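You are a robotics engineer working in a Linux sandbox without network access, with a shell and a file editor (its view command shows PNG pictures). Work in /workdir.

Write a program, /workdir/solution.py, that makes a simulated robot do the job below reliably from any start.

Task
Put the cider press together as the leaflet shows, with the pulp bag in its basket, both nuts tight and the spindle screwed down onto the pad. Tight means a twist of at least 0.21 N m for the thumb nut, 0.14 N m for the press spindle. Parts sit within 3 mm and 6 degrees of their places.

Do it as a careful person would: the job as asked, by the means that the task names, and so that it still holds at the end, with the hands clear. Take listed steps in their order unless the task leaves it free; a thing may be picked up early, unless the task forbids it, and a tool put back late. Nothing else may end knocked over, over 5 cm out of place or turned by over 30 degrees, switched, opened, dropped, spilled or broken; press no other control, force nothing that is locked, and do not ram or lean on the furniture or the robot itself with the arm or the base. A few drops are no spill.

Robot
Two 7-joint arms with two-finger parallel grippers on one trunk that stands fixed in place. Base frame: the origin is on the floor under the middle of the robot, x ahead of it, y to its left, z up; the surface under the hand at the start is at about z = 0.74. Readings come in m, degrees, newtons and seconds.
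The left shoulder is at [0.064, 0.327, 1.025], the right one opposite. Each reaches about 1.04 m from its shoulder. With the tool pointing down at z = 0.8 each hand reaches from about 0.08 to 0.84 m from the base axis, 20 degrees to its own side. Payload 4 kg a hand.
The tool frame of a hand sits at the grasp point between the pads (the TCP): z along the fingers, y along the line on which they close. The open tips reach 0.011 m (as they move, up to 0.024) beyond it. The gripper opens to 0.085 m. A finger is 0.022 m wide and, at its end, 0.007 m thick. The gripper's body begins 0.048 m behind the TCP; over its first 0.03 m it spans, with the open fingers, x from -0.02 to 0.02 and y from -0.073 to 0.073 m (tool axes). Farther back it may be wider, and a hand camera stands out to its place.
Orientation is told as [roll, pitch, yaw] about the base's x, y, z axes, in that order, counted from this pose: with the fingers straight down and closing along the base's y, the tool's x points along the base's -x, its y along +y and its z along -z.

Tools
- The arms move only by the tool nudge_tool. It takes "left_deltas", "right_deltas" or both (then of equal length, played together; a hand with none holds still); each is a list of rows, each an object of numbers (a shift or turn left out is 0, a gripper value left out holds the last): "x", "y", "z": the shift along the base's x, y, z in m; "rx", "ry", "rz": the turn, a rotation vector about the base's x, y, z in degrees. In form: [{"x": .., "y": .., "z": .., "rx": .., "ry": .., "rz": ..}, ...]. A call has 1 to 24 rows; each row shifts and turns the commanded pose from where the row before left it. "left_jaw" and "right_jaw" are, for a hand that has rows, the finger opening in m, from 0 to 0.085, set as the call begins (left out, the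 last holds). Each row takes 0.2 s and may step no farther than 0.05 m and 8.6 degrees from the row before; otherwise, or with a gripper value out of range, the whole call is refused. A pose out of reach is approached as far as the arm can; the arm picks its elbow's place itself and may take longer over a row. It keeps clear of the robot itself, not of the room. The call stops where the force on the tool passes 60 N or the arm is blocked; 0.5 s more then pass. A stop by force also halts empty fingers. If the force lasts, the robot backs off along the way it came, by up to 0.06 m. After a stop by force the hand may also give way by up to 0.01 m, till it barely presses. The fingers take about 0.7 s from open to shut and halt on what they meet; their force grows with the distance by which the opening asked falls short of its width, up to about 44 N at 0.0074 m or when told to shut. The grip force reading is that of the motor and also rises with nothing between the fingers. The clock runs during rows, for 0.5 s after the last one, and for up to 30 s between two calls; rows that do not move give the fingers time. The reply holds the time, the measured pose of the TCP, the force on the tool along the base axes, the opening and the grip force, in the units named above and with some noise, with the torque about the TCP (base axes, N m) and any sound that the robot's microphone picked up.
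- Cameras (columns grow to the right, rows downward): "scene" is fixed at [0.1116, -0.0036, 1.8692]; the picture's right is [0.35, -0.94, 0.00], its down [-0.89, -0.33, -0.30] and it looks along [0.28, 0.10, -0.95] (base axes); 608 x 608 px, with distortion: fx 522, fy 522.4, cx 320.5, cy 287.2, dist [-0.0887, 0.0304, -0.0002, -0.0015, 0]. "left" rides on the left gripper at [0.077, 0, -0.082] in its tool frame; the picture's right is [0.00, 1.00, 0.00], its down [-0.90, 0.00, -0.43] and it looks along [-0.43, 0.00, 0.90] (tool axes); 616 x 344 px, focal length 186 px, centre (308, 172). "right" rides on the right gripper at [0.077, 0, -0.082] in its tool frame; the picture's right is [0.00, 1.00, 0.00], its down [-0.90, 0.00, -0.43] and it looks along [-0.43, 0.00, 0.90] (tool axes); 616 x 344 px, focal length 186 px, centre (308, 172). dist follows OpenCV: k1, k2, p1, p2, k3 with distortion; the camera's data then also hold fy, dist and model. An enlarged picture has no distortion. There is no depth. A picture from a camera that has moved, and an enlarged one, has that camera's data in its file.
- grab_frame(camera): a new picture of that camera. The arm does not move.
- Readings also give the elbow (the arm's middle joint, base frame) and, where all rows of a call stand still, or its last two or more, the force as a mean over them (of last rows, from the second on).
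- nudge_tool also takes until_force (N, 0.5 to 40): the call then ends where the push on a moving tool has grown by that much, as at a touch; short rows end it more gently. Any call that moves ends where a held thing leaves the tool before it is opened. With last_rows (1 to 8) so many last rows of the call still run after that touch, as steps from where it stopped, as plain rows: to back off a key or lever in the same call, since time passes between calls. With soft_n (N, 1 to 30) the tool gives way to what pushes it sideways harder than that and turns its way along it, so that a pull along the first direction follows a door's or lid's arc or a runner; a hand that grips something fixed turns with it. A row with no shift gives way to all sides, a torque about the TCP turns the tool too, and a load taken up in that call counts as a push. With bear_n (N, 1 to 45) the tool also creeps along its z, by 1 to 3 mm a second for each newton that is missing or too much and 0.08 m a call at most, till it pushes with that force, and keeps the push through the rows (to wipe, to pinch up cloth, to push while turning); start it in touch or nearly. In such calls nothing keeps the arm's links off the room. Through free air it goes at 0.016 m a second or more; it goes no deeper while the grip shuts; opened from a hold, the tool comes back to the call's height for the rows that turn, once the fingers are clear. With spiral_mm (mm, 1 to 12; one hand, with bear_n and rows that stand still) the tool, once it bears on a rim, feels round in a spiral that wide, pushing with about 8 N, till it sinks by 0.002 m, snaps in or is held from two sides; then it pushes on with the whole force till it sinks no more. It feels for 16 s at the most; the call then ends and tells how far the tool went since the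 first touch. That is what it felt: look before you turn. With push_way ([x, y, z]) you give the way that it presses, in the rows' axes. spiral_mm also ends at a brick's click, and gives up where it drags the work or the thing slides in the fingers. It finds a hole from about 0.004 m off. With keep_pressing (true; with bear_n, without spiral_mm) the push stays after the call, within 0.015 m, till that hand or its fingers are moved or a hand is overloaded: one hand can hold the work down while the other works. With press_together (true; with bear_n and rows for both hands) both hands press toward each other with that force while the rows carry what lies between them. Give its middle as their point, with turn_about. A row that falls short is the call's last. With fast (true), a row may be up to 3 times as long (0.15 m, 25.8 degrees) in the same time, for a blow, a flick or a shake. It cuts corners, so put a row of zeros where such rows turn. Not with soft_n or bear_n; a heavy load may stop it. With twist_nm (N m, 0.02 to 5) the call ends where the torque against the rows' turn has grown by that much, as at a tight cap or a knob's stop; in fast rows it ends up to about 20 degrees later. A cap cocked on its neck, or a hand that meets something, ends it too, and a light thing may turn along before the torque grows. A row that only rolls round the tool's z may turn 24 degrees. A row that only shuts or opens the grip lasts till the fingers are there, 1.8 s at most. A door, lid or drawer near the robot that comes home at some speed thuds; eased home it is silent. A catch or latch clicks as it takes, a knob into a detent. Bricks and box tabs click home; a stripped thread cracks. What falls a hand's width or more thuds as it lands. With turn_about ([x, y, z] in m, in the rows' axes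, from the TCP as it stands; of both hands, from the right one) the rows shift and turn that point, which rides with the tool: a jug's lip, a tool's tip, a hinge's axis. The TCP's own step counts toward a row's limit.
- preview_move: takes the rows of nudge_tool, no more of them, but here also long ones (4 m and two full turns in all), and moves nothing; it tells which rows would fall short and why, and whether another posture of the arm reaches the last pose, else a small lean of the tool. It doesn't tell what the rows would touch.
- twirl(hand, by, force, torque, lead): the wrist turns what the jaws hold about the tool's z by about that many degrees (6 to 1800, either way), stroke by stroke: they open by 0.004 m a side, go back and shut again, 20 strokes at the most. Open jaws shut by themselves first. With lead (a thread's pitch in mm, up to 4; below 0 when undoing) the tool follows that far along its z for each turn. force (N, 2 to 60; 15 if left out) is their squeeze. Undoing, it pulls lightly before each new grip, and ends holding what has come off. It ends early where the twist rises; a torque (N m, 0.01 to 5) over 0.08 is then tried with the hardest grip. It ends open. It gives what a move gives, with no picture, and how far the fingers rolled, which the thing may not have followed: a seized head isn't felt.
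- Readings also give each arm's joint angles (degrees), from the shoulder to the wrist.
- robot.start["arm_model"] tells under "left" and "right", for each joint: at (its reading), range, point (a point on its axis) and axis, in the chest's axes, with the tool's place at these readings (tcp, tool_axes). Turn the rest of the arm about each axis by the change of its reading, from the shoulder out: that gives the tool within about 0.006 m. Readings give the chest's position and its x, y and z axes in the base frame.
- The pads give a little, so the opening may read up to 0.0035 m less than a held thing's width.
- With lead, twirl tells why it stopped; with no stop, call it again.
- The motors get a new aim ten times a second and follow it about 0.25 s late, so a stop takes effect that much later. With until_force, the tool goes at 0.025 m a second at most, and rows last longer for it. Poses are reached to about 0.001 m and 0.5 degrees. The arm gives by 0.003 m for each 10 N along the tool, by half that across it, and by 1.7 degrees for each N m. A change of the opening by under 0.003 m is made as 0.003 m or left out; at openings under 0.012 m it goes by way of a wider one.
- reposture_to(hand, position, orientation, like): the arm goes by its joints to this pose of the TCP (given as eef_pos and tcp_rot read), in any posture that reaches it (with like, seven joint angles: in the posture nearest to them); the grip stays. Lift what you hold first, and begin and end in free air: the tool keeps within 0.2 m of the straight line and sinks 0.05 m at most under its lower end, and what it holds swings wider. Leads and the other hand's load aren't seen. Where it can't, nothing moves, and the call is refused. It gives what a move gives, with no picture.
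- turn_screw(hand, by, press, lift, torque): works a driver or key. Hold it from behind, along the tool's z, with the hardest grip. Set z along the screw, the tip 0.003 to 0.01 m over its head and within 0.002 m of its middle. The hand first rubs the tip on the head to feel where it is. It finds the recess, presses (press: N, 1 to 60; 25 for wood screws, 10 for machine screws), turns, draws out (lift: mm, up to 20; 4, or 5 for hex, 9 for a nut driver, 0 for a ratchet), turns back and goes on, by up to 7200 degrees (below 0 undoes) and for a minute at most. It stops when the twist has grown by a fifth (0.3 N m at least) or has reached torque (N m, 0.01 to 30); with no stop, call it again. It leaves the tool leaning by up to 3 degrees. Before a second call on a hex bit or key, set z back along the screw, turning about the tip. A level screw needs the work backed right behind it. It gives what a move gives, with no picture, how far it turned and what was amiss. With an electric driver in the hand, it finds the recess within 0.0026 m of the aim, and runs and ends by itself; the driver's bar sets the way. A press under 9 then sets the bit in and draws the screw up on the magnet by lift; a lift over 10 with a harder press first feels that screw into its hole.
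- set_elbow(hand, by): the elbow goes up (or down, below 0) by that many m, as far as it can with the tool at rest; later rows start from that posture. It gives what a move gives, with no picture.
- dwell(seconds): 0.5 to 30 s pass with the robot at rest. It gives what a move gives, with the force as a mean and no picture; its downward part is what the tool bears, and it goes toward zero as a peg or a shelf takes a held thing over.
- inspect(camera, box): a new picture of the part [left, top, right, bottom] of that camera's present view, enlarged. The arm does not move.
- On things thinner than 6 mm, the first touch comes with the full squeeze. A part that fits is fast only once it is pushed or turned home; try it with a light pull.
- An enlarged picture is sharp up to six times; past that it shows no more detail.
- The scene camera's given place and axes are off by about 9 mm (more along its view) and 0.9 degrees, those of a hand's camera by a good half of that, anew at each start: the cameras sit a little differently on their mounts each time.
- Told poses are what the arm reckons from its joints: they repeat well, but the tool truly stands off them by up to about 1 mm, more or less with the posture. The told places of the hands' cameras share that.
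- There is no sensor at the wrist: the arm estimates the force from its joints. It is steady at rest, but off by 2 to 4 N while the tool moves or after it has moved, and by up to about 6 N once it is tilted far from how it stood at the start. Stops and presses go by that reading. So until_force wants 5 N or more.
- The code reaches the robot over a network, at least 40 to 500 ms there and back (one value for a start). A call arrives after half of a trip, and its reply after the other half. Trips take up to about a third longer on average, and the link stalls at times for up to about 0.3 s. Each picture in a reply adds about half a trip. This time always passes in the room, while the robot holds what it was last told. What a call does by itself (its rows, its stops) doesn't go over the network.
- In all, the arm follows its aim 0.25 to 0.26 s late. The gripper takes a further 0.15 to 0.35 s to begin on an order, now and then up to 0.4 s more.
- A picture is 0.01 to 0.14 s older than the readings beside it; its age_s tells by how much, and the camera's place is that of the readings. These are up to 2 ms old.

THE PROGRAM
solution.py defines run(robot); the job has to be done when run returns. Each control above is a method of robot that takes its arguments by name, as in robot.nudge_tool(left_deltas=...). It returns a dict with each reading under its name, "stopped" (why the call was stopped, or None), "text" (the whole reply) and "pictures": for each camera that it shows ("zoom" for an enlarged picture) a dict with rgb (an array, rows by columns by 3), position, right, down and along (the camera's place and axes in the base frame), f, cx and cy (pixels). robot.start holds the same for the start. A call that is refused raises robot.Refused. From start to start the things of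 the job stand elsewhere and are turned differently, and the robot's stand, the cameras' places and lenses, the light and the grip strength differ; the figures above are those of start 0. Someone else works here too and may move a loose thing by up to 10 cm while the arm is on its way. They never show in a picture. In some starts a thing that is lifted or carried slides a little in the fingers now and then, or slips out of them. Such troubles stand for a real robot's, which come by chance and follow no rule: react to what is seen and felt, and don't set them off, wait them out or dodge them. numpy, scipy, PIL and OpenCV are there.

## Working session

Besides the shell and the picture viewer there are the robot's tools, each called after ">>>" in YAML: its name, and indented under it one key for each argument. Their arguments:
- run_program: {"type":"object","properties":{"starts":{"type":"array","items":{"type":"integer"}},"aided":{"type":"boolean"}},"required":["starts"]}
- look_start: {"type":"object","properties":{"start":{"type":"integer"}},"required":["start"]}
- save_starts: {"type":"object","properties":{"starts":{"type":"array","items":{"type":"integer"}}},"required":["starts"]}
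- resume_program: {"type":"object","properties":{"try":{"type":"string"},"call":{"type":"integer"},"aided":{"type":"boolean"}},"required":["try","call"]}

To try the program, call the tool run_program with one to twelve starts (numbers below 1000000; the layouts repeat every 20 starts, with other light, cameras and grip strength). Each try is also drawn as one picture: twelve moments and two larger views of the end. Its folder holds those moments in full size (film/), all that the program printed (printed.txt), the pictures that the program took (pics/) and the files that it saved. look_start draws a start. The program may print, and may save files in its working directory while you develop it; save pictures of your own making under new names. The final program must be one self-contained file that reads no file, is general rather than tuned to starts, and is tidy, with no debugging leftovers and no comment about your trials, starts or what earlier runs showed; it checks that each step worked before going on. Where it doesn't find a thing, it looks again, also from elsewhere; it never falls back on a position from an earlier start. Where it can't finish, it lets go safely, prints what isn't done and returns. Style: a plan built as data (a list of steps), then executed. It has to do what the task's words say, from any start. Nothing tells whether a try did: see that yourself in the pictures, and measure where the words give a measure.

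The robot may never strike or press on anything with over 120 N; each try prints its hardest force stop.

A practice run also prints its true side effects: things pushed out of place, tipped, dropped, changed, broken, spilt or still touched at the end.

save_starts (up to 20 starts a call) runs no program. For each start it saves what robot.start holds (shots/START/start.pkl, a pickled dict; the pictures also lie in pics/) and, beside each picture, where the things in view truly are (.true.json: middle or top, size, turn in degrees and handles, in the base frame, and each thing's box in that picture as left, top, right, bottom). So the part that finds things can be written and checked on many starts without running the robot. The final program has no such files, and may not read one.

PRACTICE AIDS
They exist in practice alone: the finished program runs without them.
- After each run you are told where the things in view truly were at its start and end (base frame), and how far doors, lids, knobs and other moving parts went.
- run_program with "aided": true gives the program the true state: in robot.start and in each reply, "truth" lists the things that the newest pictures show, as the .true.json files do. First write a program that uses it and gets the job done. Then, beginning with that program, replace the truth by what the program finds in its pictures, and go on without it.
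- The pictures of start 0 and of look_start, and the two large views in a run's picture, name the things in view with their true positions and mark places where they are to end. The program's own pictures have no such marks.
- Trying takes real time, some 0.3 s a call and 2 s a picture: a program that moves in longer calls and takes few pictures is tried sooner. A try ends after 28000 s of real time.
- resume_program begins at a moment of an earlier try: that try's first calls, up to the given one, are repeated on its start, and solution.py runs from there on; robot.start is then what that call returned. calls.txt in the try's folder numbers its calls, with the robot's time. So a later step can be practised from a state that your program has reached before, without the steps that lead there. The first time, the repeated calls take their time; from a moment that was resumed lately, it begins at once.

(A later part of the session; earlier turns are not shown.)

```bash
cd /workdir && sed -n 1,520p solution.py
```

```text
"""Puts the cider press together with two arms and their hand cameras.

Every part has a mesh. The hand cameras are calibrated against the finger pads and the press base, the parts are
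found by their paint and edges, and each pose is refined by laying the mesh's outline on the pictures. PLAN, at the
end of the file, lists the steps. Each step checks its result by sight or touch, and after a setback the robot
looks again and repeats it. Poses are 4 x 4 matrices in the base frame; units are m and degrees unless mm are named.
"""
import contextlib
import copy
import dataclasses
import functools
import itertools
import math

import cv2
import numpy as np
from scipy.ndimage import maximum_filter1d
from scipy.spatial.transform import Rotation

# ---------------------------------------------------------------- geometry

TABLE = 0.74
FLOORS = (TABLE, TABLE + 0.027)         # the table and the top of the rack
UP = np.array([0.0, 0.0, 1.0])
TOOL_DOWN = np.diag([-1.0, 1.0, -1.0])


def turn(vector):
    """Rotation matrix of a rotation vector in degrees."""
    return Rotation.from_rotvec(np.asarray(vector, float), degrees=True).as_matrix()


def rotvec(matrix):
    return Rotation.from_matrix(matrix).as_rotvec(degrees=True)


def wrap(angle, period=360.0):
    """The angle brought within half a period of zero."""
    return (angle + period / 2) % period - period / 2


def unit(vector):
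    return vector / np.linalg.norm(vector, axis=-1, keepdims=True).clip(1e-12)


def frame(position=(0, 0, 0), rotation=None, yaw=0.0):
    """A pose as a 4 x 4 matrix."""
    pose = np.eye(4)
    pose[:3, :3] = turn([0, 0, yaw]) @ (np.eye(3) if rotation is None else rotation)
    pose[:3, 3] = position
    return pose


def inverse(pose):
    return frame(-pose[:3, :3].T @ pose[:3, 3], pose[:3, :3].T)


def apply(pose, points):
    """Points of a pose's own frame, told in the frame that the pose is in."""
    return np.asarray(points, float) @ pose[:3, :3].T + pose[:3, 3]


def shifted(pose, shift):
    return frame(pose[:3, 3] + shift, pose[:3, :3])


def raised(pose, height):
    return shifted(pose, UP * height)


def at_height(pose, z):
    return raised(pose, z - pose[2, 3])


def yaw_of(pose):
    """Heading of the pose's y axis, counted from the base's y."""
    return math.degrees(math.atan2(-pose[0, 1], pose[1, 1]))


def lean_of(pose):
    """Angle between the pose's z axis and the vertical line."""
    return math.degrees(math.acos(min(1.0, abs(pose[2, 2]))))


def level(pose):
    """Whether a pose is upright or upside down."""
    return abs(pose[2, 2]) > 0.9


def upright(pose):
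    return pose[2, 2] > 0.9


def apart(a, b):
    """Level distance between two poses."""
    return float(np.linalg.norm(a[:2, 3] - b[:2, 3]))


def lathe(profile, sides=32, at=(0, 0), flats=False):
    """Faces of a turned shape; the profile (radius, z in mm) runs anticlockwise."""
    angles = np.arange(sides + 1) * 2 * math.pi / sides
    grow = 1 / math.cos(math.pi / sides) if flats else 1.0
    rings = [np.c_[at[0] + grow * r * np.cos(angles), at[1] + grow * r * np.sin(angles),
                   np.full(sides + 1, z)] / 1000 for r, z in profile]
    return [np.array([a[k], a[k + 1], b[k + 1], b[k]])
            for a, b in zip(rings, rings[1:]) for k in range(sides)]


def rod(radius, low, high, sides=20, at=(0, 0)):
    return lathe([(0, low), (radius, low), (radius, high), (0, high)], sides, at)


def prism(outline, low, high):
    """Faces of an upright prism on a convex anticlockwise outline (mm)."""
    bottom, top = (np.c_[np.array(outline, float), np.full(len(outline), z)] / 1000 for z in (low, high))
    walls = [np.array([bottom[k - 1], bottom[k], top[k], top[k - 1]]) for k in range(len(outline))]
    return walls + [top, bottom[::-1]]


def box(x, y, z):
    return prism([(x[0], y[0]), (x[1], y[0]), (x[1], y[1]), (x[0], y[1])], *z)


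def moved(faces, pose):
    return [apply(pose, face) for face in faces]


class Shape:
    """A mesh: its triangles hide things, its creases and outlines are matched to pictures.

    Blank faces hide things but have no edges of their own; lines are edges that are only drawn on it.
    """

    def __init__(self, faces, blank=(), lines=(), behind_fingers=True):
        self.behind_fingers = behind_fingers
        edges, triangles = {}, []
        for face, traced in [(f, True) for f in faces] + [(f, False) for f in blank]:
            normal = np.cross(face - face[0], np.roll(face, -1, 0) - face[0]).sum(0)
            if np.linalg.norm(normal) < 1e-10:
                continue
            triangles += [face[[0, k, k + 1]] for k in range(1, len(face) - 1)]
            keys = [tuple(np.rint(p * 1e5).astype(int)) for p in face]
            for a, b in zip(keys, keys[1:] + keys[:1]):
                if traced and a != b:
                    edges.setdefault((min(a, b), max(a, b)), []).append(unit(normal))
        self.triangles = np.array(triangles)
        ends = [np.array(key) / 1e5 for key in edges] + [np.array(line) for line, _ in lines]
        normals = [(n[0], n[-1]) for n in edges.values()] + [(n, n) for _, n in lines]
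        self.ends = np.array(ends).reshape(-1, 2, 3)
        self.normals = np.array(normals, float).reshape(-1, 2, 3)
        self.crease = (self.normals[:, 0] * self.normals[:, 1]).sum(1) < 0.8
        self.crease |= np.array([len(n) == 1 for n in edges.values()] + [True] * len(lines), bool)
        points = self.triangles.reshape(-1, 3)
        self.low, self.high = points.min(0), points.max(0)

    def dots(self, spacing):
        """Points all over the surface."""
        count = math.ceil(np.linalg.norm(self.triangles - np.roll(self.triangles, 1, 1), axis=2).max() / spacing)
        shares = np.array([(a, b, count - a - b) for a in range(count + 1) for b in range(count + 1 - a)]) / count
        points = np.einsum("sk,tki->sti", shares, self.triangles).reshape(-1, 3)
        points = np.concatenate([self.triangles.reshape(-1, 3), points])
        return points[np.unique(np.floor(points / spacing), axis=0, return_index=True)[1]]

    def corners(self):
        """The corners of the box round it."""
        return np.array(list(itertools.product(*zip(self.low, self.high))))


# ---------------------------------------------------------------- shapes of the parts (mm, z from the underside)

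POST = 118.3                            # from the middle of the base to a post
RACK_SLOTS = [frame([x, y, 0.006]) for y in (-0.0225, 0.0225) for x in (-0.099, -0.033, 0.033, 0.099)]


def loop(points):
    """Lines drawn round a level outline."""
    points = np.asarray(points, float) / 1000
    return [((points[k - 1], points[k]), UP) for k in range(len(points))]


def circle(radius, z, at=(0, 0)):
    angles = np.radians(np.arange(0, 360, 15))
    return loop(np.c_[at[0] + radius * np.cos(angles), at[1] + radius * np.sin(angles), np.full(len(angles), z)])


def rectangle(x, y, z):
    return loop([(x[0], y[0], z), (x[1], y[0], z), (x[1], y[1], z), (x[0], y[1], z)])


def base_shape():
    """A round tray with an octagonal boss, a spout toward -y and two posts that end in studs."""
    floor, rim, arm = 36, 50, 29
    wall = lathe([(89, floor), (92, rim), (88, rim), (84, floor)], 24)
    wall = [face for face in wall if not (face[:, 1].mean() < 0 and abs(face[:, 0].mean()) < 0.015)]
    faces = lathe([(44.5, 39), (43.2, 42), (0, 42)], 8, flats=True)
    blank = wall + rod(89, floor - 6, floor, 24) + box((-15, 15), (-114, -85), (floor - 4, rim - 0.5))
    lines = [(ends, normal) for ends, normal in circle(92, rim) + circle(88, rim) if ends[0][1] + ends[1][1] > -0.172]
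    for side in (-1, 1):
        faces += lathe([(7, arm), (7, 157), (4, 157), (4, 181), (3, 182), (0, 182)], 16, (side * POST, 0))
        blank += box(sorted((side * 85, side * 134)), (-15, 15), (arm - 8, arm))
        lines += rectangle((side * 96, side * 134), (-15, 15), arm)[1:]
        lines += loop([(side * 14.5, -92, rim), (side * 14.5, -114, rim)])[1:]
    return Shape(faces, blank, lines)


def ring_shape():
    lines = [(apply(frame(yaw=22.5 + 45 * k), ends), normal)
             for k in range(8) for ends, normal in rectangle((48, 60), (-18, 18), 24)]
    return Shape(lathe([(45.5, 0), (62.5, 0), (62.5, 24), (45.5, 24), (45.5, 0)], 8, flats=True), lines=lines)


def pockets_shape():
    pocket = box((49, 59), (-17, 17), (0, 24))
    return Shape([face for k in range(8) for face in moved(pocket, frame(yaw=22.5 + 45 * k))])


def hoop_shape():
    outside = lathe([(65.5, 0), (62.5, 6), (62.5, 21), (49.6, 21), (49.6, 18)], 8, flats=True)
    return Shape(outside, lathe([(49.6, 18), (59.5, 18), (59.5, 6), (65.5, 0)], 8, flats=True))


def stave_shape():
    sections = [(15.65, 3.65, 0), (16.5, 4.5, 1.3), (16.5, 4.5, 90.7), (15.65, 3.65, 92)]
    rings = [np.array([(-x, -y, z), (x, -y, z), (x, y, z), (-x, y, z)]) / 1000 for x, y, z in sections]
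    walls = [np.array([a[k - 1], a[k], b[k], b[k - 1]]) for a, b in zip(rings, rings[1:]) for k in range(4)]
    return Shape(walls + [rings[-1], rings[0][::-1]])


def bag_shape():
    body, knot = lathe([(37.3, 0), (40.3, 8), (40.3, 54), (33.3, 63)], 24), lathe([(7, 71), (10.8, 88), (0, 88)], 16)
    return Shape(body + knot, lathe([(33.3, 63), (7, 63), (7, 71)], 24))


def plate_shape():
    return Shape(lathe([(16.8, 0), (45.5, 0), (46.5, 1), (46.5, 12), (25.2, 12), (25.2, 30.2), (16.8, 30.2),
                        (16.8, 0)]))


def pad_shape():
    return Shape(lathe([(0, 0), (16, 0), (16, 6.7), (22, 6.7), (22, 15.6), (0, 15.6)]), lines=circle(7.4, 15.6))


def beam_shape():
    half = [(30, -17), (134, -12), (134, 12), (30, 17)]
    lines = circle(13, 16) + circle(6.3, 16) + circle(4.7, 16, (POST, 0)) + circle(4.7, 16, (-POST, 0))
    return Shape(prism(half + [(-x, -y) for x, y in half], 0, 16), lines=lines)


def nut_shape():
    return Shape(lathe([(4.4, 0), (8.6, 0), (8.6, 4.2), (14.7, 4.2), (14.7, 14), (4.4, 14), (4.4, 0)], 24))


def spindle_shape():
    screw = lathe([(0, 0), (4.8, 0), (5.8, 1), (5.8, 64), (12.3, 64), (12.3, 84), (11.3, 85), (0, 85)], 20)
    return Shape(screw + moved(rod(4, -40, 40, 14), frame([0, 0, 0.075], turn([0, 90, 0]))))


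def studs_shape(xs, low, top):
    return Shape([face for x in xs for face in lathe([(4, low), (4, top - 1), (3, top), (0, top)], 16, (x, 0))])


def rack_shape():
    """A block with eight slots and a square hole."""
    lines = rectangle((-6.6, 6.6), (65.4, 78.6), 27)
    for slot in RACK_SLOTS:
        lines += [(apply(slot, ends), normal) for ends, normal in rectangle((-16.8, 16.8), (-4.8, 4.8), 21)]
    return Shape(box((-135.5, 135.5), (-47, 92), (0, 27)), lines=lines)


def leaflet_shape():
    """A sloping sheet, ruled into panels."""
    slope = frame(rotation=turn([0, -60, 0]))
    rules = [((8, y, 0), (272, y, 0)) for y in range(-200, 201, 100)]
    rules += [((x, -200, 0), (x, 200, 0)) for x in range(96, 273, 88)]
    lines = [ends for ends, _ in rectangle((0, 320), (-210, 210), 0)[1:]] + list(np.array(rules) / 1000)
    strips = [box((x, x + 10), (-210, 210), (-1, 0))[4] for x in range(0, 320, 10)]
    return Shape([], moved(strips, slope), [(apply(slope, ends), slope[:3, 2]) for ends in lines])


def apple_shape(height):
    return Shape(lathe([(0, 0), (25, 3), (39, 22), (41, 42), (35, height - 17), (18, height - 4), (0, height)], 16))


# ---------------------------------------------------------------- shapes of a hand (mm, in the tool's frame)

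def reach_of_tips(opening):
    """How far the finger tips stand beyond the TCP at this opening (both in m)."""
    return math.sqrt(0.0575 ** 2 - (opening / 2 - 0.0055) ** 2) - 0.0332


def mirrored(half_width, y, z):
    """Faces of a box on one finger and of its like on the other."""
    return [face for side in (-1, 1) for face in box((-half_width, half_width), sorted(side * np.array(y)), z)]


def pads_shape(opening):
    gap, tip = 500 * opening, 1000 * reach_of_tips(opening)
    return Shape(mirrored(11, (gap, gap + 7.2), (tip - 37.5, tip - 1.5)), behind_fingers=False)


@functools.lru_cache(None)
def gripper_shape(opening):
    """The gripper as it hides things from its camera, a little larger than it is."""
    gap, tip = 500 * opening, 1000 * reach_of_tips(opening)
    return Shape([], box((-22, 22), (-40, 40), (-120, -48))
                 + mirrored(12, (gap - 0.7, gap + 8.5), (tip - 39, tip))
                 + mirrored(9, (gap + 6, gap + 16), (tip - 45, tip - 4))
                 + mirrored(21, (gap, gap + 22), (tip - 60, tip - 36))
                 + mirrored(21, (gap, 75), (-80, tip - 52)))


@functools.lru_cache(None)
def hand_dots(opening):
    """Points on the fingers' ends, and on the rest of the hand with its wrist and camera."""
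    gap, tip = 500 * opening, 1000 * reach_of_tips(opening)
    ends = mirrored(11, (gap, gap + 7.5), (tip - 38, tip)) + mirrored(8, (gap + 7, gap + 13), (tip - 38, tip - 9))
    links = (mirrored(20, (gap, gap + 22), (tip - 55, tip - 38)) + mirrored(20, (gap, gap + 32), (tip - 70, tip - 47))
             + mirrored(20, (gap, 62 + gap / 4), (-95, tip - 70)))
    body = box((-21, 21), (-42, 42), (-78, -48)) + rod(46, -300, -78, 12) + box((40, 112), (-24, 24), (-125, -68))
    return Shape([], ends).dots(0.004), Shape([], body + links).dots(0.012)


# ---------------------------------------------------------------- kinds of things

@dataclasses.dataclass
class Grip:
    """A way to take a thing between the fingers (mm, in the thing's frame)."""
    point: tuple
    across: np.ndarray                  # the line on which the fingers close
    width: float
    opening: float                      # on the way to it and from it
    depth: float                        # how far the fingers reach down past the point
    pitches: tuple = (0, 8, -8, 16, -16, 24, -24, 36, -36)


@dataclasses.dataclass(eq=False)
class Rest:
    """A way in which a thing may stand or lie, and how it is then taken."""
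    pose: np.ndarray
    grips: list


@dataclasses.dataclass(eq=False)
class Kind:
    """A sort of thing: what it looks like, how it may lie on the table and how it is taken."""
    name: str
    shape: Shape
    period: float                       # the turn after which it looks the same; 0 if it is round
    cues: tuple                         # weights of paint and of edges in the search for it
    paint: tuple = None                 # hue, its spread and the saturation; None for dark grey
    painted: Shape = None               # the portion that has the paint, if it is not the whole
    sought: Shape = None                # the portion by which it is sought, if it is not the whole
    sure: float = 0.5                   # the share of its outline that has to match the pictures
    vague: float = 8                    # how far off (mm) the first guess at its place may be
    grip: Grip = None                   # for when it is upright; None for what is never taken
    upsets: tuple = ()                  # its other rests, first that on its side
    play: tuple = (1.5, 0.3, 2, 0, 0, 0)    # how it may shift (mm) and turn (degrees) between the fingers

    def dots(self):
        return self.shape.dots(0.012)

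    def rests(self):
        return [Rest(np.eye(4), [self.grip]), *self.upsets]

    def rest_at(self, pose):
        """The rest that a pose is nearest to."""
        up = pose[2, :3]
        return min(self.rests, key=lambda rest: abs(rest.pose[2, 2] - up[2]) - abs(rest.pose[2, :2] @ up[:2]) / 2)

    def turns(self):
        """The turns about its axis that leave it the same."""
        return [frame(yaw=yaw) for yaw in np.arange(0, 360, self.period or 15)]


X_AXIS, Y_AXIS, Z_AXIS = np.eye(3)
FLAT = turn([0, 0, 22.5]) @ X_AXIS      # the direction of an octagon's first flat
ON_SIDE, OVER = turn([90, 0, 0]), turn([0, 180, 0])
SLANTS = (45, -45, 52, -52, 38, -38, 58, -58)
GREEN = (148, 42, 0.26)
LOOSE = (1, 0.5, 2, 1, 2, 0.5)


def turning_grips(point, width, opening, depth):
    """A slanting grip, with which a thing can be given a quarter turn, and a straight one to carry it elsewhere."""
    return [Grip(point, X_AXIS, width, opening, depth, pitches) for pitches in (SLANTS, Grip.pitches)]


def disc_upsets(low, high, width, opening):
    """A disc whose rim lies between these heights: on its side, and upside down."""
    by_rim = turning_grips((0, 0, (low + high) / 2), width, opening, 9.5)
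    by_faces = Grip((0, 0, high / 2), Z_AXIS, high, high + 12, 5)
    return [Rest(frame([0, high / 2000, width / 2000], ON_SIDE), [*by_rim, by_faces]),
            Rest(frame(UP * high / 1000, OVER), by_rim)]


def stave_upset(roll, across, width, height):
    """A stave that lies on one of its long sides."""
    grips = [Grip((0, 0, 70), across, width, width + 15, 8, SLANTS)]
    grips += [Grip((0, 0, z), across, width, width + gap, 8) for gap in (15, 8) for z in (46, 78, 14)]
    return Rest(frame([0, 0.046, height / 2000], ON_SIDE @ turn([0, 0, roll])), grips)


def spindle_upset():
    """A spindle that lies on its tip and its head; it is taken by the screw or by the bar."""
    grips = [Grip((0, 0, 35), X_AXIS, 11.6, 24, 10, SLANTS)]
    grips += [Grip((0, 0, z), X_AXIS, 11.6, 22, 10) for z in (48, 30, 14)]
    grips += [Grip((x, 0, 75), Z_AXIS, 8, 20, 10) for x in (28, -28)]
    return Rest(frame([0, 0.074, 0.0056], turn([84.1, 0, 0])), grips)


BASE = Kind("press base", base_shape(), 360, cues=(0.75, 0.75), paint=GREEN, sure=0.4)
RACK = Kind("rack", rack_shape(), 360, cues=(0.7, 0.7), paint=(10, 15, 0.35))
LEAFLET = Kind("leaflet", leaflet_shape(), 360, cues=(0, 1.7), sought=Shape(box((0, 5), (-210, 210), (0, 4))), sure=0.3)
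APPLE = Kind("apple", apple_shape(130), 0, cues=(1.5, 0), paint=(28, 30, 0.5), sought=apple_shape(80))
RING = Kind("pocket ring", ring_shape(), 45, cues=(2, 1), painted=pockets_shape(),
            grip=Grip(54 * FLAT + 24 * UP, FLAT, 17, 32, 15.5), play=LOOSE)
STAVE = Kind("stave", stave_shape(), 180, cues=(0.8, 0.8), paint=(38, 12, 0.35),
             grip=Grip((0, 0, 92), Y_AXIS, 9, 22, 28), play=(0, 0.3, 2, 0, 0, 0),
             upsets=[stave_upset(0, X_AXIS, 33, 9), stave_upset(90, Y_AXIS, 9, 33)])
HOOP = Kind("top hoop", hoop_shape(), 45, cues=(0, 2), grip=Grip(56 * FLAT + 21 * UP, FLAT, 13, 28, 11), play=LOOSE)
BAG = Kind("pulp bag", bag_shape(), 0, cues=(1, 1), paint=(39, 12, 0.16), vague=28,
           grip=Grip((0, 0, 88), Y_AXIS, 20, 38, 20),
           upsets=[Rest(frame([0, 0.044, 0.041], ON_SIDE), turning_grips((0, 0, 80), 20, 38, 12))])
PLATE = Kind("pressing plate", plate_shape(), 0, cues=(0.67, 0.67), paint=(28, 9, 0.33),
             grip=Grip((0, 0, 30), Y_AXIS, 50, 62, 15.5),
             upsets=[Rest(frame([0, 0.015, 0.0465], ON_SIDE), turning_grips((0, 0, 24), 50, 62, 10)),
                     Rest(frame([0, 0, 0.0302], OVER), turning_grips((31.6, 0, 0), 29.7, 40, 10))])
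PAD = Kind("pressure pad", pad_shape(), 0, cues=(0.62, 0.62), paint=GREEN,
           grip=Grip((0, 0, 16), Y_AXIS, 44, 58, 7.5), upsets=disc_upsets(6.7, 15.6, 44, 58))
BEAM = Kind("cross beam", beam_shape(), 180, cues=(0.67, 0.67), paint=GREEN,
            grip=Grip((0, 0, 16), Y_AXIS, 34, 50, 14), play=LOOSE)
NUT = Kind("thumb nut", nut_shape(), 0, cues=(0.52, 0.52), paint=(50, 12, 0.6),
           grip=Grip((0, 0, 14), Y_AXIS, 28.6, 44, 12), upsets=disc_upsets(4.2, 14, 28.6, 44))
SPINDLE = Kind("spindle", spindle_shape(), 180, cues=(1, 1), paint=GREEN, painted=Shape(rod(12.3, 64, 85)),
               grip=Grip((0, 0, 85), turn([0, 0, 29]) @ Y_AXIS, 24.6, 42, 17), play=(1, 0.5, 2, 1, 2, 3),
               upsets=[spindle_upset()])


# ---------------------------------------------------------------- pictures

MOUNT = frame([0.077, 0, -0.081], unit(np.array([[0, 1, 0], [-0.9026, 0, -0.4304], [-0.4304, 0, 0.9026]])).T)
FOCAL, FULL_VIEW = 185.5, np.array([616, 344])


class View:
    """A picture of a hand camera; mount corrects that camera's told place and is shared by all its views."""

    def __init__(self, picture, mount, opening, load=()):
        self.rgb = picture["rgb"]
        self.f, self.centre = picture["f"], np.array([picture["cx"], picture["cy"]]) - 0.5
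        axes = np.array([picture["right"], picture["down"], picture["along"]]).T
        self.told = frame(picture["position"], Rotation.from_matrix(axes).as_matrix())
        self.tool = self.told @ inverse(MOUNT)
        self.mount, self.opening = mount, opening
        self.hand = [(gripper_shape(round(opening, 3)), self.tool)]
        self.hand += [(shape, self.tool @ hold) for shape, hold in load]
        self.size = np.array(self.rgb.shape[1::-1])
        light = np.log(cv2.GaussianBlur(self.rgb.astype(np.float32), (0, 0), 0.9) + 14)
        grey = light.mean(2, keepdims=True)
        channels = np.concatenate([grey, 1.6 * (light - grey)], 2)
        self.channels = channels - np.median(channels[grey[..., 0] >= np.median(grey)], 0)
        self.slopes = [[cv2.Sobel(channels, cv2.CV_32F, dx, 1 - dx, ksize=3, scale=1 / 8) for dx in (1, 0)]]
        self.grain = float(np.median(np.linalg.norm(self.slopes[0][0][::3, ::3], axis=2)))

    @property
    def pose(self):
        return self.told @ self.mount

    def shared_with(self, other):
        """This view with only the edges that another has too: those of what rides with the hand."""
        view = copy.copy(self)
        view.slopes = self.slopes + other.slopes
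        return view

    def free(self, solids, z):
        """A mask of the pixels at which neither the hand nor these solids hide a level."""
        mask = np.ones(self.rgb.shape[:2], np.uint8)
        triangles = np.concatenate([apply(pose, shape.triangles) for shape, pose in [*self.hand, *solids]])
        pixels, depth = self.project(triangles[triangles[..., 2].min(1) > z])
        for corners in pixels[(depth > 0.005).all(1)]:
            cv2.fillConvexPoly(mask, np.rint(corners).astype(np.int32), 0)
        return mask

    def project(self, points):
        """Pixels and depths of points."""
        local = apply(inverse(self.pose), points)
        depth = local[..., 2]
        return local[..., :2] / depth.clip(1e-3)[..., None] * self.f + self.centre, depth

    def inside(self, pixels, margin=3):
        return ((pixels >= margin) & (pixels <= self.size - 1 - margin)).all(-1)

    def contrast(self, pixels, normals, steps):
        """Strength of the picture's edges across the normals, at steps (px) along them."""
        tangents = normals[:, ::-1] * [1, -1]
        rows = [np.float32((pixels + side * tangents)[:, None] + normals[:, None] * steps[None, :, None])
                for side in (-1.5, 0, 1.5)]
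        totals = [sum(cv2.remap(slopes[axis], where, None, cv2.INTER_LINEAR) * normals[:, None, None, axis]
                      for where in rows for axis in (0, 1)) for slopes in self.slopes]
        return np.linalg.norm(totals, axis=3).min(0) / 3

    def hidden(self, points, triangles):
        """Which points lie behind one of the triangles."""
        camera = self.pose[:3, 3]
        a, b, c = (triangles[:, k] - camera for k in range(3))
        volume = (np.cross(a, b) * c).sum(1)
        pixels, depth = self.project(triangles)
        off = ((pixels < 0).all(1) | (pixels > self.size).all(1)).any(1) & (depth > 0).all(1)
        keep = (volume < -1e-13) & ~off & (depth > 0).any(1)
        a, b, c, volume = a[keep], b[keep], c[keep], volume[keep, None]
        rays = (points - camera).astype(np.float32)
        u, v, w = (rays @ (np.cross(p, q) / volume).T.astype(np.float32) for p, q in ((b, c), (c, a), (a, b)))
        beyond = 1 + 0.0008 / np.linalg.norm(rays, axis=1, keepdims=True)
        return ((u >= 0) & (v >= 0) & (w >= 0) & (u + v + w > beyond)).any(1)

    def outline(self, shape, pose, blockers=(), most=500):
        """Points on the shape's edges that this picture shows, and their directions (shape's frame)."""
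        camera = apply(inverse(pose), self.pose[:3, 3])
```

```bash
cd /workdir && sed -n 520,960p solution.py
```

```text
        camera = apply(inverse(pose), self.pose[:3, 3])
        facing = np.einsum("eki,ei->ek", shape.normals, camera - shape.ends.mean(1)) > 0
        ends = shape.ends[(shape.crease & facing.any(1)) | (facing[:, 0] != facing[:, 1])]
        pixels, depth = self.project(apply(pose, ends))
        lengths = np.linalg.norm(np.diff(pixels.clip(-200, self.size + 200), axis=1)[:, 0], axis=1)
        lengths *= (depth > 0.02).all(1)
        if lengths.sum() < 10:
            return np.zeros((0, 3)), np.zeros((0, 3))
        total = np.cumsum(lengths)
        marks = np.arange(1.0, total[-1], max(2.0, total[-1] / (2 * most)))
        index = np.searchsorted(total, marks)
        along = ends[index, 1] - ends[index, 0]
        points = ends[index, 1] - along * ((total[index] - marks) / lengths[index])[:, None]
        seen = self.inside(self.project(apply(pose, points))[0])
        points, along = points[seen], along[seen]
        solids = [(shape, pose), *blockers]
        if shape.behind_fingers:
            solids += [(s, p) for s, p in self.hand if s is not shape]
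        seen = ~self.hidden(apply(pose, points), np.concatenate([apply(p, s.triangles) for s, p in solids]))
        return points[seen], unit(along[seen])


class Trace:
    """The edges that a picture has across a shape's outline.

    by_pose and by_mount tell how many pixels each point of the outline moves for a mm or a degree.
    """

    def __init__(self, view, outline, pose, axes, reach):
        points, along = apply(pose, outline[0]), outline[1] @ pose[:3, :3].T
        camera = view.pose
        self.pixels, depth = view.project(points)
        normals = unit(view.project(points + 1e-4 * along)[0] - self.pixels)[:, ::-1] * [1, -1]
        local = apply(inverse(camera), points)
        pull = np.c_[normals, -(normals * local[:, :2]).sum(1) / depth] * (view.f / depth)[:, None]
        world = pull @ camera[:3, :3].T
        moments = np.radians(np.cross(points - axes[:3, 3], world))
        self.by_pose = np.c_[world @ axes[:3, :3] / 1000, moments @ axes[:3, :3]]
        self.by_mount = -np.c_[pull / 1000, np.radians(np.cross(local, pull))]
        self.steps = np.arange(-reach - 1, reach + 2.0)
        strength = view.contrast(self.pixels, normals, self.steps)
        left, middle, right = strength[:, :-2], strength[:, 1:-1], strength[:, 2:]
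        floor = 0.008 + 2.5 * view.grain
        self.peaks = ((middle > left) & (middle >= right)) * middle ** 2 / (middle ** 2 + floor ** 2)
        self.places = self.steps[1:-1] + (0.5 * (right - left) / (2 * middle - left - right).clip(1e-9)).clip(-0.5, 0.5)

    def nearest(self, width):
        """Offset of the likeliest edge at each point, and how well it matches."""
        match = self.peaks * np.exp(-0.5 * (self.places / width) ** 2)
        rows, best = np.arange(len(match)), match.argmax(1)
        return self.places[rows, best], match[rows, best]

    def votes(self, moves, width):
        """How well the edges match after each of these small moves."""
        span = self.peaks.shape[1]
        offsets = np.arange(span) - span // 2
        spread = np.zeros_like(self.peaks)
        for shift in range(-math.ceil(2 * width), math.ceil(2 * width) + 1):
            gap = np.roll(self.places, shift, 1) - offsets
            spread = np.maximum(spread, np.roll(self.peaks, shift, 1) * np.exp(-0.5 * (gap / width) ** 2))
        index = np.rint(self.by_pose @ moves.T).astype(int).clip(-(span // 2), span // 2) + span // 2
        return np.take_along_axis(spread, index, 1).sum(0)


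def nudged(pose, axes, move):
    """The pose after a shift (mm) along these axes and a turn (degrees) about them."""
    return axes @ frame(move[:3] / 1000, turn(move[3:])) @ inverse(axes) @ pose


def sweep(shape, pose, views, span, axes=None, blockers=()):
    """The pose within the span (mm, degrees) whose outline lies on most edges."""
    span = np.array(span, float)
    axes = frame(pose[:3, 3]) if axes is None else axes
    for _ in range(2):
        outlines = [(v, v.outline(shape, pose, blockers, 250)) for v in views]
        outlines = [(v, o) for v, o in outlines if len(o[0])]
        if not outlines:
            break
        rates = np.abs(np.concatenate([Trace(v, o, pose, axes, 1).by_pose for v, o in outlines]))
        rates = np.percentile(rates, 85, axis=0)
        width = 1.5
        while np.prod(2 * np.ceil(span * rates / width) + 1) > 6000:
            width *= 1.15
        counts = np.ceil(span * rates / width).astype(int)
        grids = [np.linspace(-s, s, 2 * n + 1) if n else [0.0] for s, n in zip(span, counts)]
        moves = np.stack(np.meshgrid(*grids), -1).reshape(-1, 6)
        reach = math.ceil(np.linalg.norm(span * rates) + 2 * width)
        votes = sum(Trace(v, o, pose, axes, reach).votes(moves, 0.8 * width) for v, o in outlines)
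        pose = nudged(pose, axes, moves[votes.argmax()])
        span = np.minimum(span, np.maximum(0.3 * span, 2 * span / counts.clip(1)))
    return pose


def fit(shape, pose, views, doubt, axes=None, blockers=(), pad_views=(), widths=(4, 3, 2, 1.5, 1.2, 1.2)):
    """Lay a shape's outline on the pictures' edges; gives its pose and the share of the outline that matches.

    doubt holds how far each shift (mm) and turn (degrees) is expected to be off. With pictures of the
    finger pads the views' common mount is corrected as well.
    """
    doubt = np.r_[doubt, np.array([3, 3, 3, 0.5, 0.5, 0.5]) * bool(pad_views)]
    axes = frame(pose[:3, 3]) if axes is None else axes
    pads = [(v, v.outline(pads_shape(v.opening), v.tool)) for v in pad_views]
    gone, share = np.zeros(12), 0.0
    for count, width in enumerate(widths):
        if count % 3 == 0:
            outlines = [(v, v.outline(shape, pose, blockers)) for v in views]
        traces = [Trace(v, o, pose, axes, math.ceil(3 * width)) for v, o in outlines if len(o[0])]
        if sum(len(t.pixels) for t in traces) < 12:
            return pose, 0.0
        for view, outline in pads:
            traces.append(Trace(view, outline, view.tool, axes, math.ceil(3 * width)))
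            traces[-1].by_pose *= 0
        offsets, matches = np.concatenate([t.nearest(width) for t in traces], 1)
        rates = np.concatenate([np.c_[t.by_pose, t.by_mount] for t in traces]) * doubt
        weighted = rates.T * (matches / (4 * width ** 2))
        step = np.linalg.solve(weighted @ rates + np.eye(12), weighted @ offsets - gone)
        gone += step
        pose, share = nudged(pose, axes, (step * doubt)[:6]), float(matches.mean())
        if pad_views:
            views[0].mount[:] = views[0].mount @ nudged(np.eye(4), np.eye(4), (step * doubt)[6:])
    return pose, share


def mount_by_pads(views):
    """Shift the camera's mount so that the finger pads, at several openings, are seen where they are."""
    found = []
    for view, depth in itertools.product(views, range(-20, 21, 4)):
        shape, axes = pads_shape(view.opening), frame(view.tool[:3, 3], view.pose[:3, :3])
        seen = sweep(shape, shifted(view.tool, axes[:3, 2] * depth / 1000), [view], (18, 18, 3, 0, 0, 0), axes)
        change = inverse(view.tool) @ fit(shape, seen, [view], (2, 2, 2, 0.5, 0.5, 0.5), axes)[0]
        shares = [fit(pads_shape(v.opening), v.tool @ change, [v], (0.3, 0.3, 0.3, 0, 0, 0), widths=(1.5, 1.2))[1]
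                  for v in views]
        found.append((sum(shares), change[:3, 3]))
    views[0].mount[:3, 3] -= max(found, key=lambda guess: guess[0])[1] @ MOUNT[:3, :3]


def mount_by_turns(views, poses):
    """Turn the camera's mount about the TCP till a thing's poses, seen from several sides, agree; gives that pose."""
    rates, places = [], []
    for view, pose in zip(views, poses):
        ray = pose[:3, 3] + 0.05 * UP - view.pose[:3, 3]
        moves = np.radians(np.cross(view.tool[:3, :3].T[:2], pose[:3, 3] + 0.05 * UP - view.tool[:3, 3]))
        rates.append(np.c_[np.eye(2), -(moves - np.outer(moves[:, 2] / ray[2], ray))[:, :2].T])
        places.append(pose[:2, 3])
    rates = np.concatenate([*rates, np.eye(4)[2:] * 0.0005])
    x, y, *tilt = np.linalg.lstsq(rates, np.concatenate([*places, [0, 0]]), rcond=None)[0]
    views[0].mount[:] = inverse(MOUNT) @ frame(rotation=turn([*tilt, 0])) @ MOUNT @ views[0].mount
    return frame([x, y, TABLE], poses[0][:3, :3])


# ---------------------------------------------------------------- finding things

class Grid:
    """A plan of a piece of the table; rows run along x, columns along y."""

    def __init__(self, low, high, cell):
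        self.low, self.cell = np.array(low, float), cell
        self.size = tuple(np.rint((np.array(high) - self.low) / cell).astype(int) + 1)

    @classmethod
    def about(cls, pose, radius):
        return cls(pose[:2, 3] - radius, pose[:2, 3] + radius, 0.003)

    def points(self, z):
        x, y = np.indices(self.size) * self.cell + self.low[:, None, None]
        return np.stack([x, y, np.full(self.size, z)], -1)

    def relief(self, solids):
        """The greatest height of these posed shapes over each cell; 0 where there is none."""
        heights = np.zeros(self.size, np.float32)
        triangles = np.concatenate([apply(pose, shape.triangles) for shape, pose in solids])
        corners = np.rint((triangles[..., :2] - self.low)[..., ::-1] / self.cell * 16).astype(np.int32)
        tops = triangles[..., 2].max(1)
        for k in np.argsort(tops):
            cv2.fillConvexPoly(heights, corners[k], float(tops[k]), shift=4)
        return heights

    def read(self, plan, points):
        index = np.rint((points[..., :2] - self.low) / self.cell).astype(int).clip(0, np.array(self.size) - 1)
        return plan[index[..., 0], index[..., 1]]


def grown(plan, cells):
    """A plan in which each cell has the greatest value that lies within so many cells of it."""
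    return cv2.dilate(plan, cv2.getStructuringElement(cv2.MORPH_ELLIPSE, (2 * cells + 1,) * 2))


def likeness(channels, paint):
    """How much each pixel looks like this paint."""
    grey, red, green, blue = np.moveaxis(channels, -1, 0)
    a, b = (red - (green + blue) / 2) / 1.6, 0.866 * (green - blue) / 1.6
    saturation = np.hypot(a, b)
    if paint is None:
        return np.exp(-(saturation / 0.3) ** 2) * (-grey / 1.5).clip(0, 1)
    hue, spread, least = paint
    return np.exp(-(wrap(np.degrees(np.arctan2(b, a)) - hue) / spread) ** 4) * (2 * saturation / least - 1).clip(0, 1)


def grain_of(plan, floor):
    """The direction of the edges in a plan, as two layers that are near 0 where there are none."""
    dx, dy = (cv2.Sobel(plan, cv2.CV_32F, d, 1 - d, scale=1 / 8).reshape(*plan.shape[:2], -1) for d in (1, 0))
    strength = (dx ** 2 + dy ** 2).sum(2) + floor ** 2
    return np.stack([(dx ** 2 - dy ** 2).sum(2) / strength, (2 * dx * dy).sum(2) / strength], -1)


def plan_of(views, grid, z, paint, solids):
    """Paint and edges of what the views show on a level, averaged over the views."""
    points = grid.points(z)
    total, count = np.zeros((*grid.size, 3), np.float32), np.zeros(grid.size, np.float32)
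    for view in views:
        pixels, depth = view.project(points)
        seen = view.inside(pixels, 4) & (depth > 0.02)
        seen &= cv2.remap(view.free(solids, z), pixels.astype(np.float32), None, cv2.INTER_NEAREST) > 0
        plan = cv2.remap(view.channels, pixels.astype(np.float32), None, cv2.INTER_LINEAR)
        weight = seen * (view.pose[2, 3] - z) ** 2 / ((points - view.pose[:3, 3]) ** 2).sum(2)
        total += np.dstack([likeness(plan, paint), grain_of(plan, 0.1)]) * weight[..., None]
        count += weight
    return total / count.clip(0.05)[..., None]


@functools.lru_cache(None)
def stencils(kind, rest, cell):
    """The height at which a kind is sought, and for each turn its pose and the stencil of its paint and edges."""
    mark = kind.sought or kind.shape
    radius = np.linalg.norm(apply(rest.pose, mark.triangles)[..., :2], axis=2).max()
    half = (math.ceil(radius / cell) + 5) * cell
    fine = Grid((-half - cell / 3,) * 2, (half + cell / 3,) * 2, cell / 3)
    period = kind.period if level(rest.pose) else 360
    yaws = np.linspace(0, period, math.ceil(math.radians(period) * radius / 0.012) or 1, endpoint=False)
    found, height = [], 0.0
    for yaw in yaws[np.abs(wrap(yaws)) < 40] if kind is LEAFLET else yaws:
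        pose = frame(yaw=yaw) @ rest.pose
        heights = fine.relief([(mark, pose)])
        height = float(np.median(heights[heights > 0]))
        inside, steps = (cv2.resize(np.float32(layer), None, fx=1 / 3, fy=1 / 3, interpolation=cv2.INTER_AREA)
                         for layer in (fine.relief([(kind.painted or mark, pose)]) > 0,
                                       (heights > 0) + ((heights - height) / 0.01).clip(0, 1)))
        around = grown(inside, 4) - grown(inside, 1)
        edges = grain_of(steps, 0.25)
        sharp = edges - 0.7 * cv2.GaussianBlur(edges, (0, 0), 2)
        found.append((pose, np.dstack([inside / inside.sum() - around / around.sum(), sharp / (sharp * edges).sum()])))
    return height, found


def guesses(kind, rest, floor, views, grid, solids):
    """The few poses on a floor at which the views look most like a thing that rests in this way, with their scores."""
    relief = grid.relief(solids).clip(TABLE) if solids else np.full(grid.size, TABLE)
    free = grown(np.uint8(relief > floor + 0.005 * (floor > TABLE) + 0.002), 1) == 0
    if kind is LEAFLET:
        free &= grid.points(0)[..., 0] > 0.55
    height, turns = stencils(kind, rest, grid.cell)
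    plan = plan_of(views, grid, floor + height, kind.paint, solids) * free[..., None]
    plan *= np.float32(kind.cues)[[0, 1, 1]]
    best, which = np.zeros(grid.size, np.float32), np.zeros(grid.size, int)
    for index, (_, stencil) in enumerate(turns):
        score = free * sum(cv2.filter2D(plan[..., k], -1, stencil[..., k], borderType=cv2.BORDER_CONSTANT)
                           for k in range(3))
        which[score > best] = index
        best = np.maximum(best, score)
    spacing = 0.07 if kind in (LEAFLET, APPLE) else 0.025
    for _ in range(8 if kind is LEAFLET else 5):
        row, column = map(int, np.unravel_index(best.argmax(), grid.size))
        if best[row, column] > 0.45:
            for yaw in (0,) if level(rest.pose) else (0, 180):
                place = frame([*(grid.low + np.array([row, column]) * grid.cell), floor], yaw=yaw)
                yield float(best[row, column]), place @ turns[which[row, column]][0]
        cv2.circle(best, (column, row), round(spacing / grid.cell), 0, -1)


def middle_of(kind, pose):
    """The point halfway up a thing's axis."""
    return apply(pose, kind.shape.corners().mean(0) * UP)


def floor_under(kind, pose):
    """The table, or the top of the rack for a thing that is higher up."""
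    lowest = apply(pose, kind.dots)[:, 2].min()
    return min(FLOORS, key=lambda floor: abs(floor - lowest))


def heading_of(pose):
    """The yaw of a thing that lies on its side."""
    return math.degrees(math.atan2(pose[0, 2], -pose[1, 2]))


def lying(kind, pose):
    """The pose in which a thing lies flat on its side, with the place and heading of a given pose."""
    rest = frame(UP * floor_under(kind, pose), yaw=heading_of(pose)) @ kind.rest_at(pose).pose
    return shifted(rest, (middle_of(kind, pose) - middle_of(kind, rest)) * [1, 1, 0])


def refine(kind, pose, views, blockers, span):
    """Correct a resting thing's pose; gives it and the share of its outline that matches."""
    spin = {0: 0, 45: 1}.get(kind.period, 0.5) if level(pose) else 0.5 if kind.period else 2
    axes, before = frame(middle_of(kind, pose)), pose
    pose = sweep(kind.shape, pose, views, (span, 40 if kind is LEAFLET else span, 0, 0, 0, span * spin), axes, blockers)
    if level(pose):
        fits = [fit(kind.shape, start, views, (3, 3, 0, 0, 0, 4 * spin), axes, blockers) for start in (before, pose)]
        return max(fits, key=lambda found: found[1])
    rest, widths = lying(kind, pose), (4, 3, 3, 2, 2, 1.5, 1.2, 1.2)
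    axes = frame(middle_of(kind, rest), yaw=heading_of(pose))
    flat = fit(kind.shape, rest, views, (3, 3, 0, 0, 2 * kind.play[5], 4), axes, blockers, widths=widths)
    propped = fit(kind.shape, pose, views, (2, 2, 2, 3, 8, 3), axes, blockers, widths=widths)
    return propped if kind.period and propped[1] > 1.2 * flat[1] else flat


def tipped(kind, pose, views, blockers):
    """The pose of a thing that may be lifted or tilted by what is under it; its share is marked down for that."""
    pose, share = fit(kind.shape, pose, views, (2, 2, 2, 3, 3, 0), None, blockers, widths=(8, 6, 4, 3, 2, 1.5, 1.2))
    return pose, share / 1.25 * (apply(pose, kind.dots)[:, 2].min() > TABLE - 0.001)


@dataclasses.dataclass(eq=False)
class Thing:
    """One thing on the table, as far as it is known."""
    kind: Kind
    pose: np.ndarray
    on: "Thing" = None                  # what it stands in or on, if not the table
    held: bool = False
    disturbed: bool = False             # whether it may have fallen over
    arm: "Arm" = None                   # the arm that held it last
    beds: tuple = ()                    # support and pose of where it was taken from and where it is going
    place: "Place" = None               # the place in the press that it has got


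class Room:
    """Heights of what the arms must stay above, with margins from tight to vast."""
    grid = Grid((0, -0.85), (1.1, 0.85), 0.002)

    def __init__(self, solids, fence):
        self.tight = np.full(self.grid.size, TABLE + 0.19, np.float32)
        if solids:
            self.tight = self.grid.relief(solids).clip(TABLE)
        self.tight[:, round((fence - self.grid.low[1]) / self.grid.cell):] = TABLE + 0.3
        self.near = grown(self.tight, 2)
        self.wide = cv2.dilate(self.tight, np.ones((19, 19)))
        self.vast = cv2.dilate(self.tight, np.ones((61, 61)))

    def gap(self, plan, pose, points):
        """The least height over a plan of these points, carried to a pose."""
        points = apply(pose, points)
        return float((points[:, 2] - self.grid.read(plan, points)).min())

    def least_height(self, pose, points):
        """The height of a pose at which these points are well clear."""
        return pose[2, 3] + 0.012 - self.gap(self.wide, pose, points)


class Scene:
    """What is known of the things on the table."""
    area = Grid((0.15, -0.7), (0.95, 0.75), 0.003)

    def __init__(self):
        self.things, self.rooms, self.surveyed = [], {}, False
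        self.fence = 0.64               # the hands go no farther to the left, where there is a wall

    def of(self, kind):
        return [thing for thing in self.things if thing.kind is kind]

    def solids(self, *but):
        """Shapes and poses of all that stands about."""
        return [(t.kind.shape, t.pose) for t in self.things if not t.held and t not in but]

    def room(self, *but):
        """The heights of these solids; till the table has been surveyed, one safe height."""
        solids = self.solids(*but) if self.surveyed else []
        key = b"".join(pose.round(3).tobytes() for _, pose in solids)
        if key not in self.rooms:
            self.rooms = dict(list(self.rooms.items())[-3:]) | {key: Room(solids, self.fence)}
        return self.rooms[key]

    def move(self, thing, pose):
        """Put a thing elsewhere, with all that it carries."""
        for other in self.things:
            if other.on is thing:
                self.move(other, pose @ inverse(thing.pose) @ other.pose)
        thing.pose = pose

    def supports(self, thing):
        """What a thing stands on, from the table upward, and last the thing itself."""
        return [*self.supports(thing.on), thing] if thing else []

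    def carried_by(self, thing):
        return [t for other in self.things if other.on is thing for t in (other, *self.carried_by(other))]

    def search(self, kind, views, grid=area, but=(), expected=None, fallen=False):
        """The likeliest pose of a thing of this kind, or None; one that has fallen may rest in any way."""
        blockers, found = self.solids(*but), [] if expected is None else [(1.0, expected)]
        for rest in kind.rests if fallen or kind is SPINDLE else kind.rests[:1]:
            for floor in FLOORS if fallen else FLOORS[:1]:
                found += guesses(kind, rest, floor, views, grid, blockers)
        if kind is APPLE:
            return found[0][1] if found else None
        fits = [(score, *refine(kind, pose, views, blockers, kind.vague)) for score, pose in found]
        if fallen and len(views) > 1:
            fits += [(score, *tipped(kind, pose, views, blockers)) for score, pose, _ in fits if level(pose)]
        known = [middle_of(kind, other.pose) for other in self.of(kind) if other not in but]
        fits = [(score * share ** 2, pose) for score, pose, share in fits
                if share > kind.sure and all(math.dist(middle_of(kind, pose)[:2], at[:2]) > 0.025 for at in known)]
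        return max([(0.12, None), *fits], key=lambda found: found[0])[1]

    def add(self, kind, views):
        """Look for one more thing of this kind."""
        pose = self.search(kind, views)
        if pose is None:
            return False
        thing = Thing(kind, pose)
        self.things.append(thing)
        self.fence = max(self.fence, pose[1, 3] + 0.12 * bool(kind.grip))
        if kind is RACK:
            self.things += [Thing(STAVE, pose @ slot, thing) for slot in RACK_SLOTS]
        return True


# ---------------------------------------------------------------- arms

class Setback(Exception):
    """A step did not go as it should; it may be tried again."""


class Missing(Setback):
    """A thing has to be looked for again."""
    complaint = "is not where it should be"

    def __init__(self, thing):
        super().__init__(f"the {thing.kind.name} {self.complaint}")
        self.thing = thing


class Dropped(Missing):
    complaint = "slipped out of the fingers"


class Awkward(Missing):
    complaint = "cannot be taken as it lies"


def tool_pose(position, yaw, pitch=0.0):
    """The tool pointing down, its fingers swung away from its camera by pitch, then turned by yaw."""
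    return frame(position, turn([0, -pitch, 0]) @ TOOL_DOWN, yaw)
```

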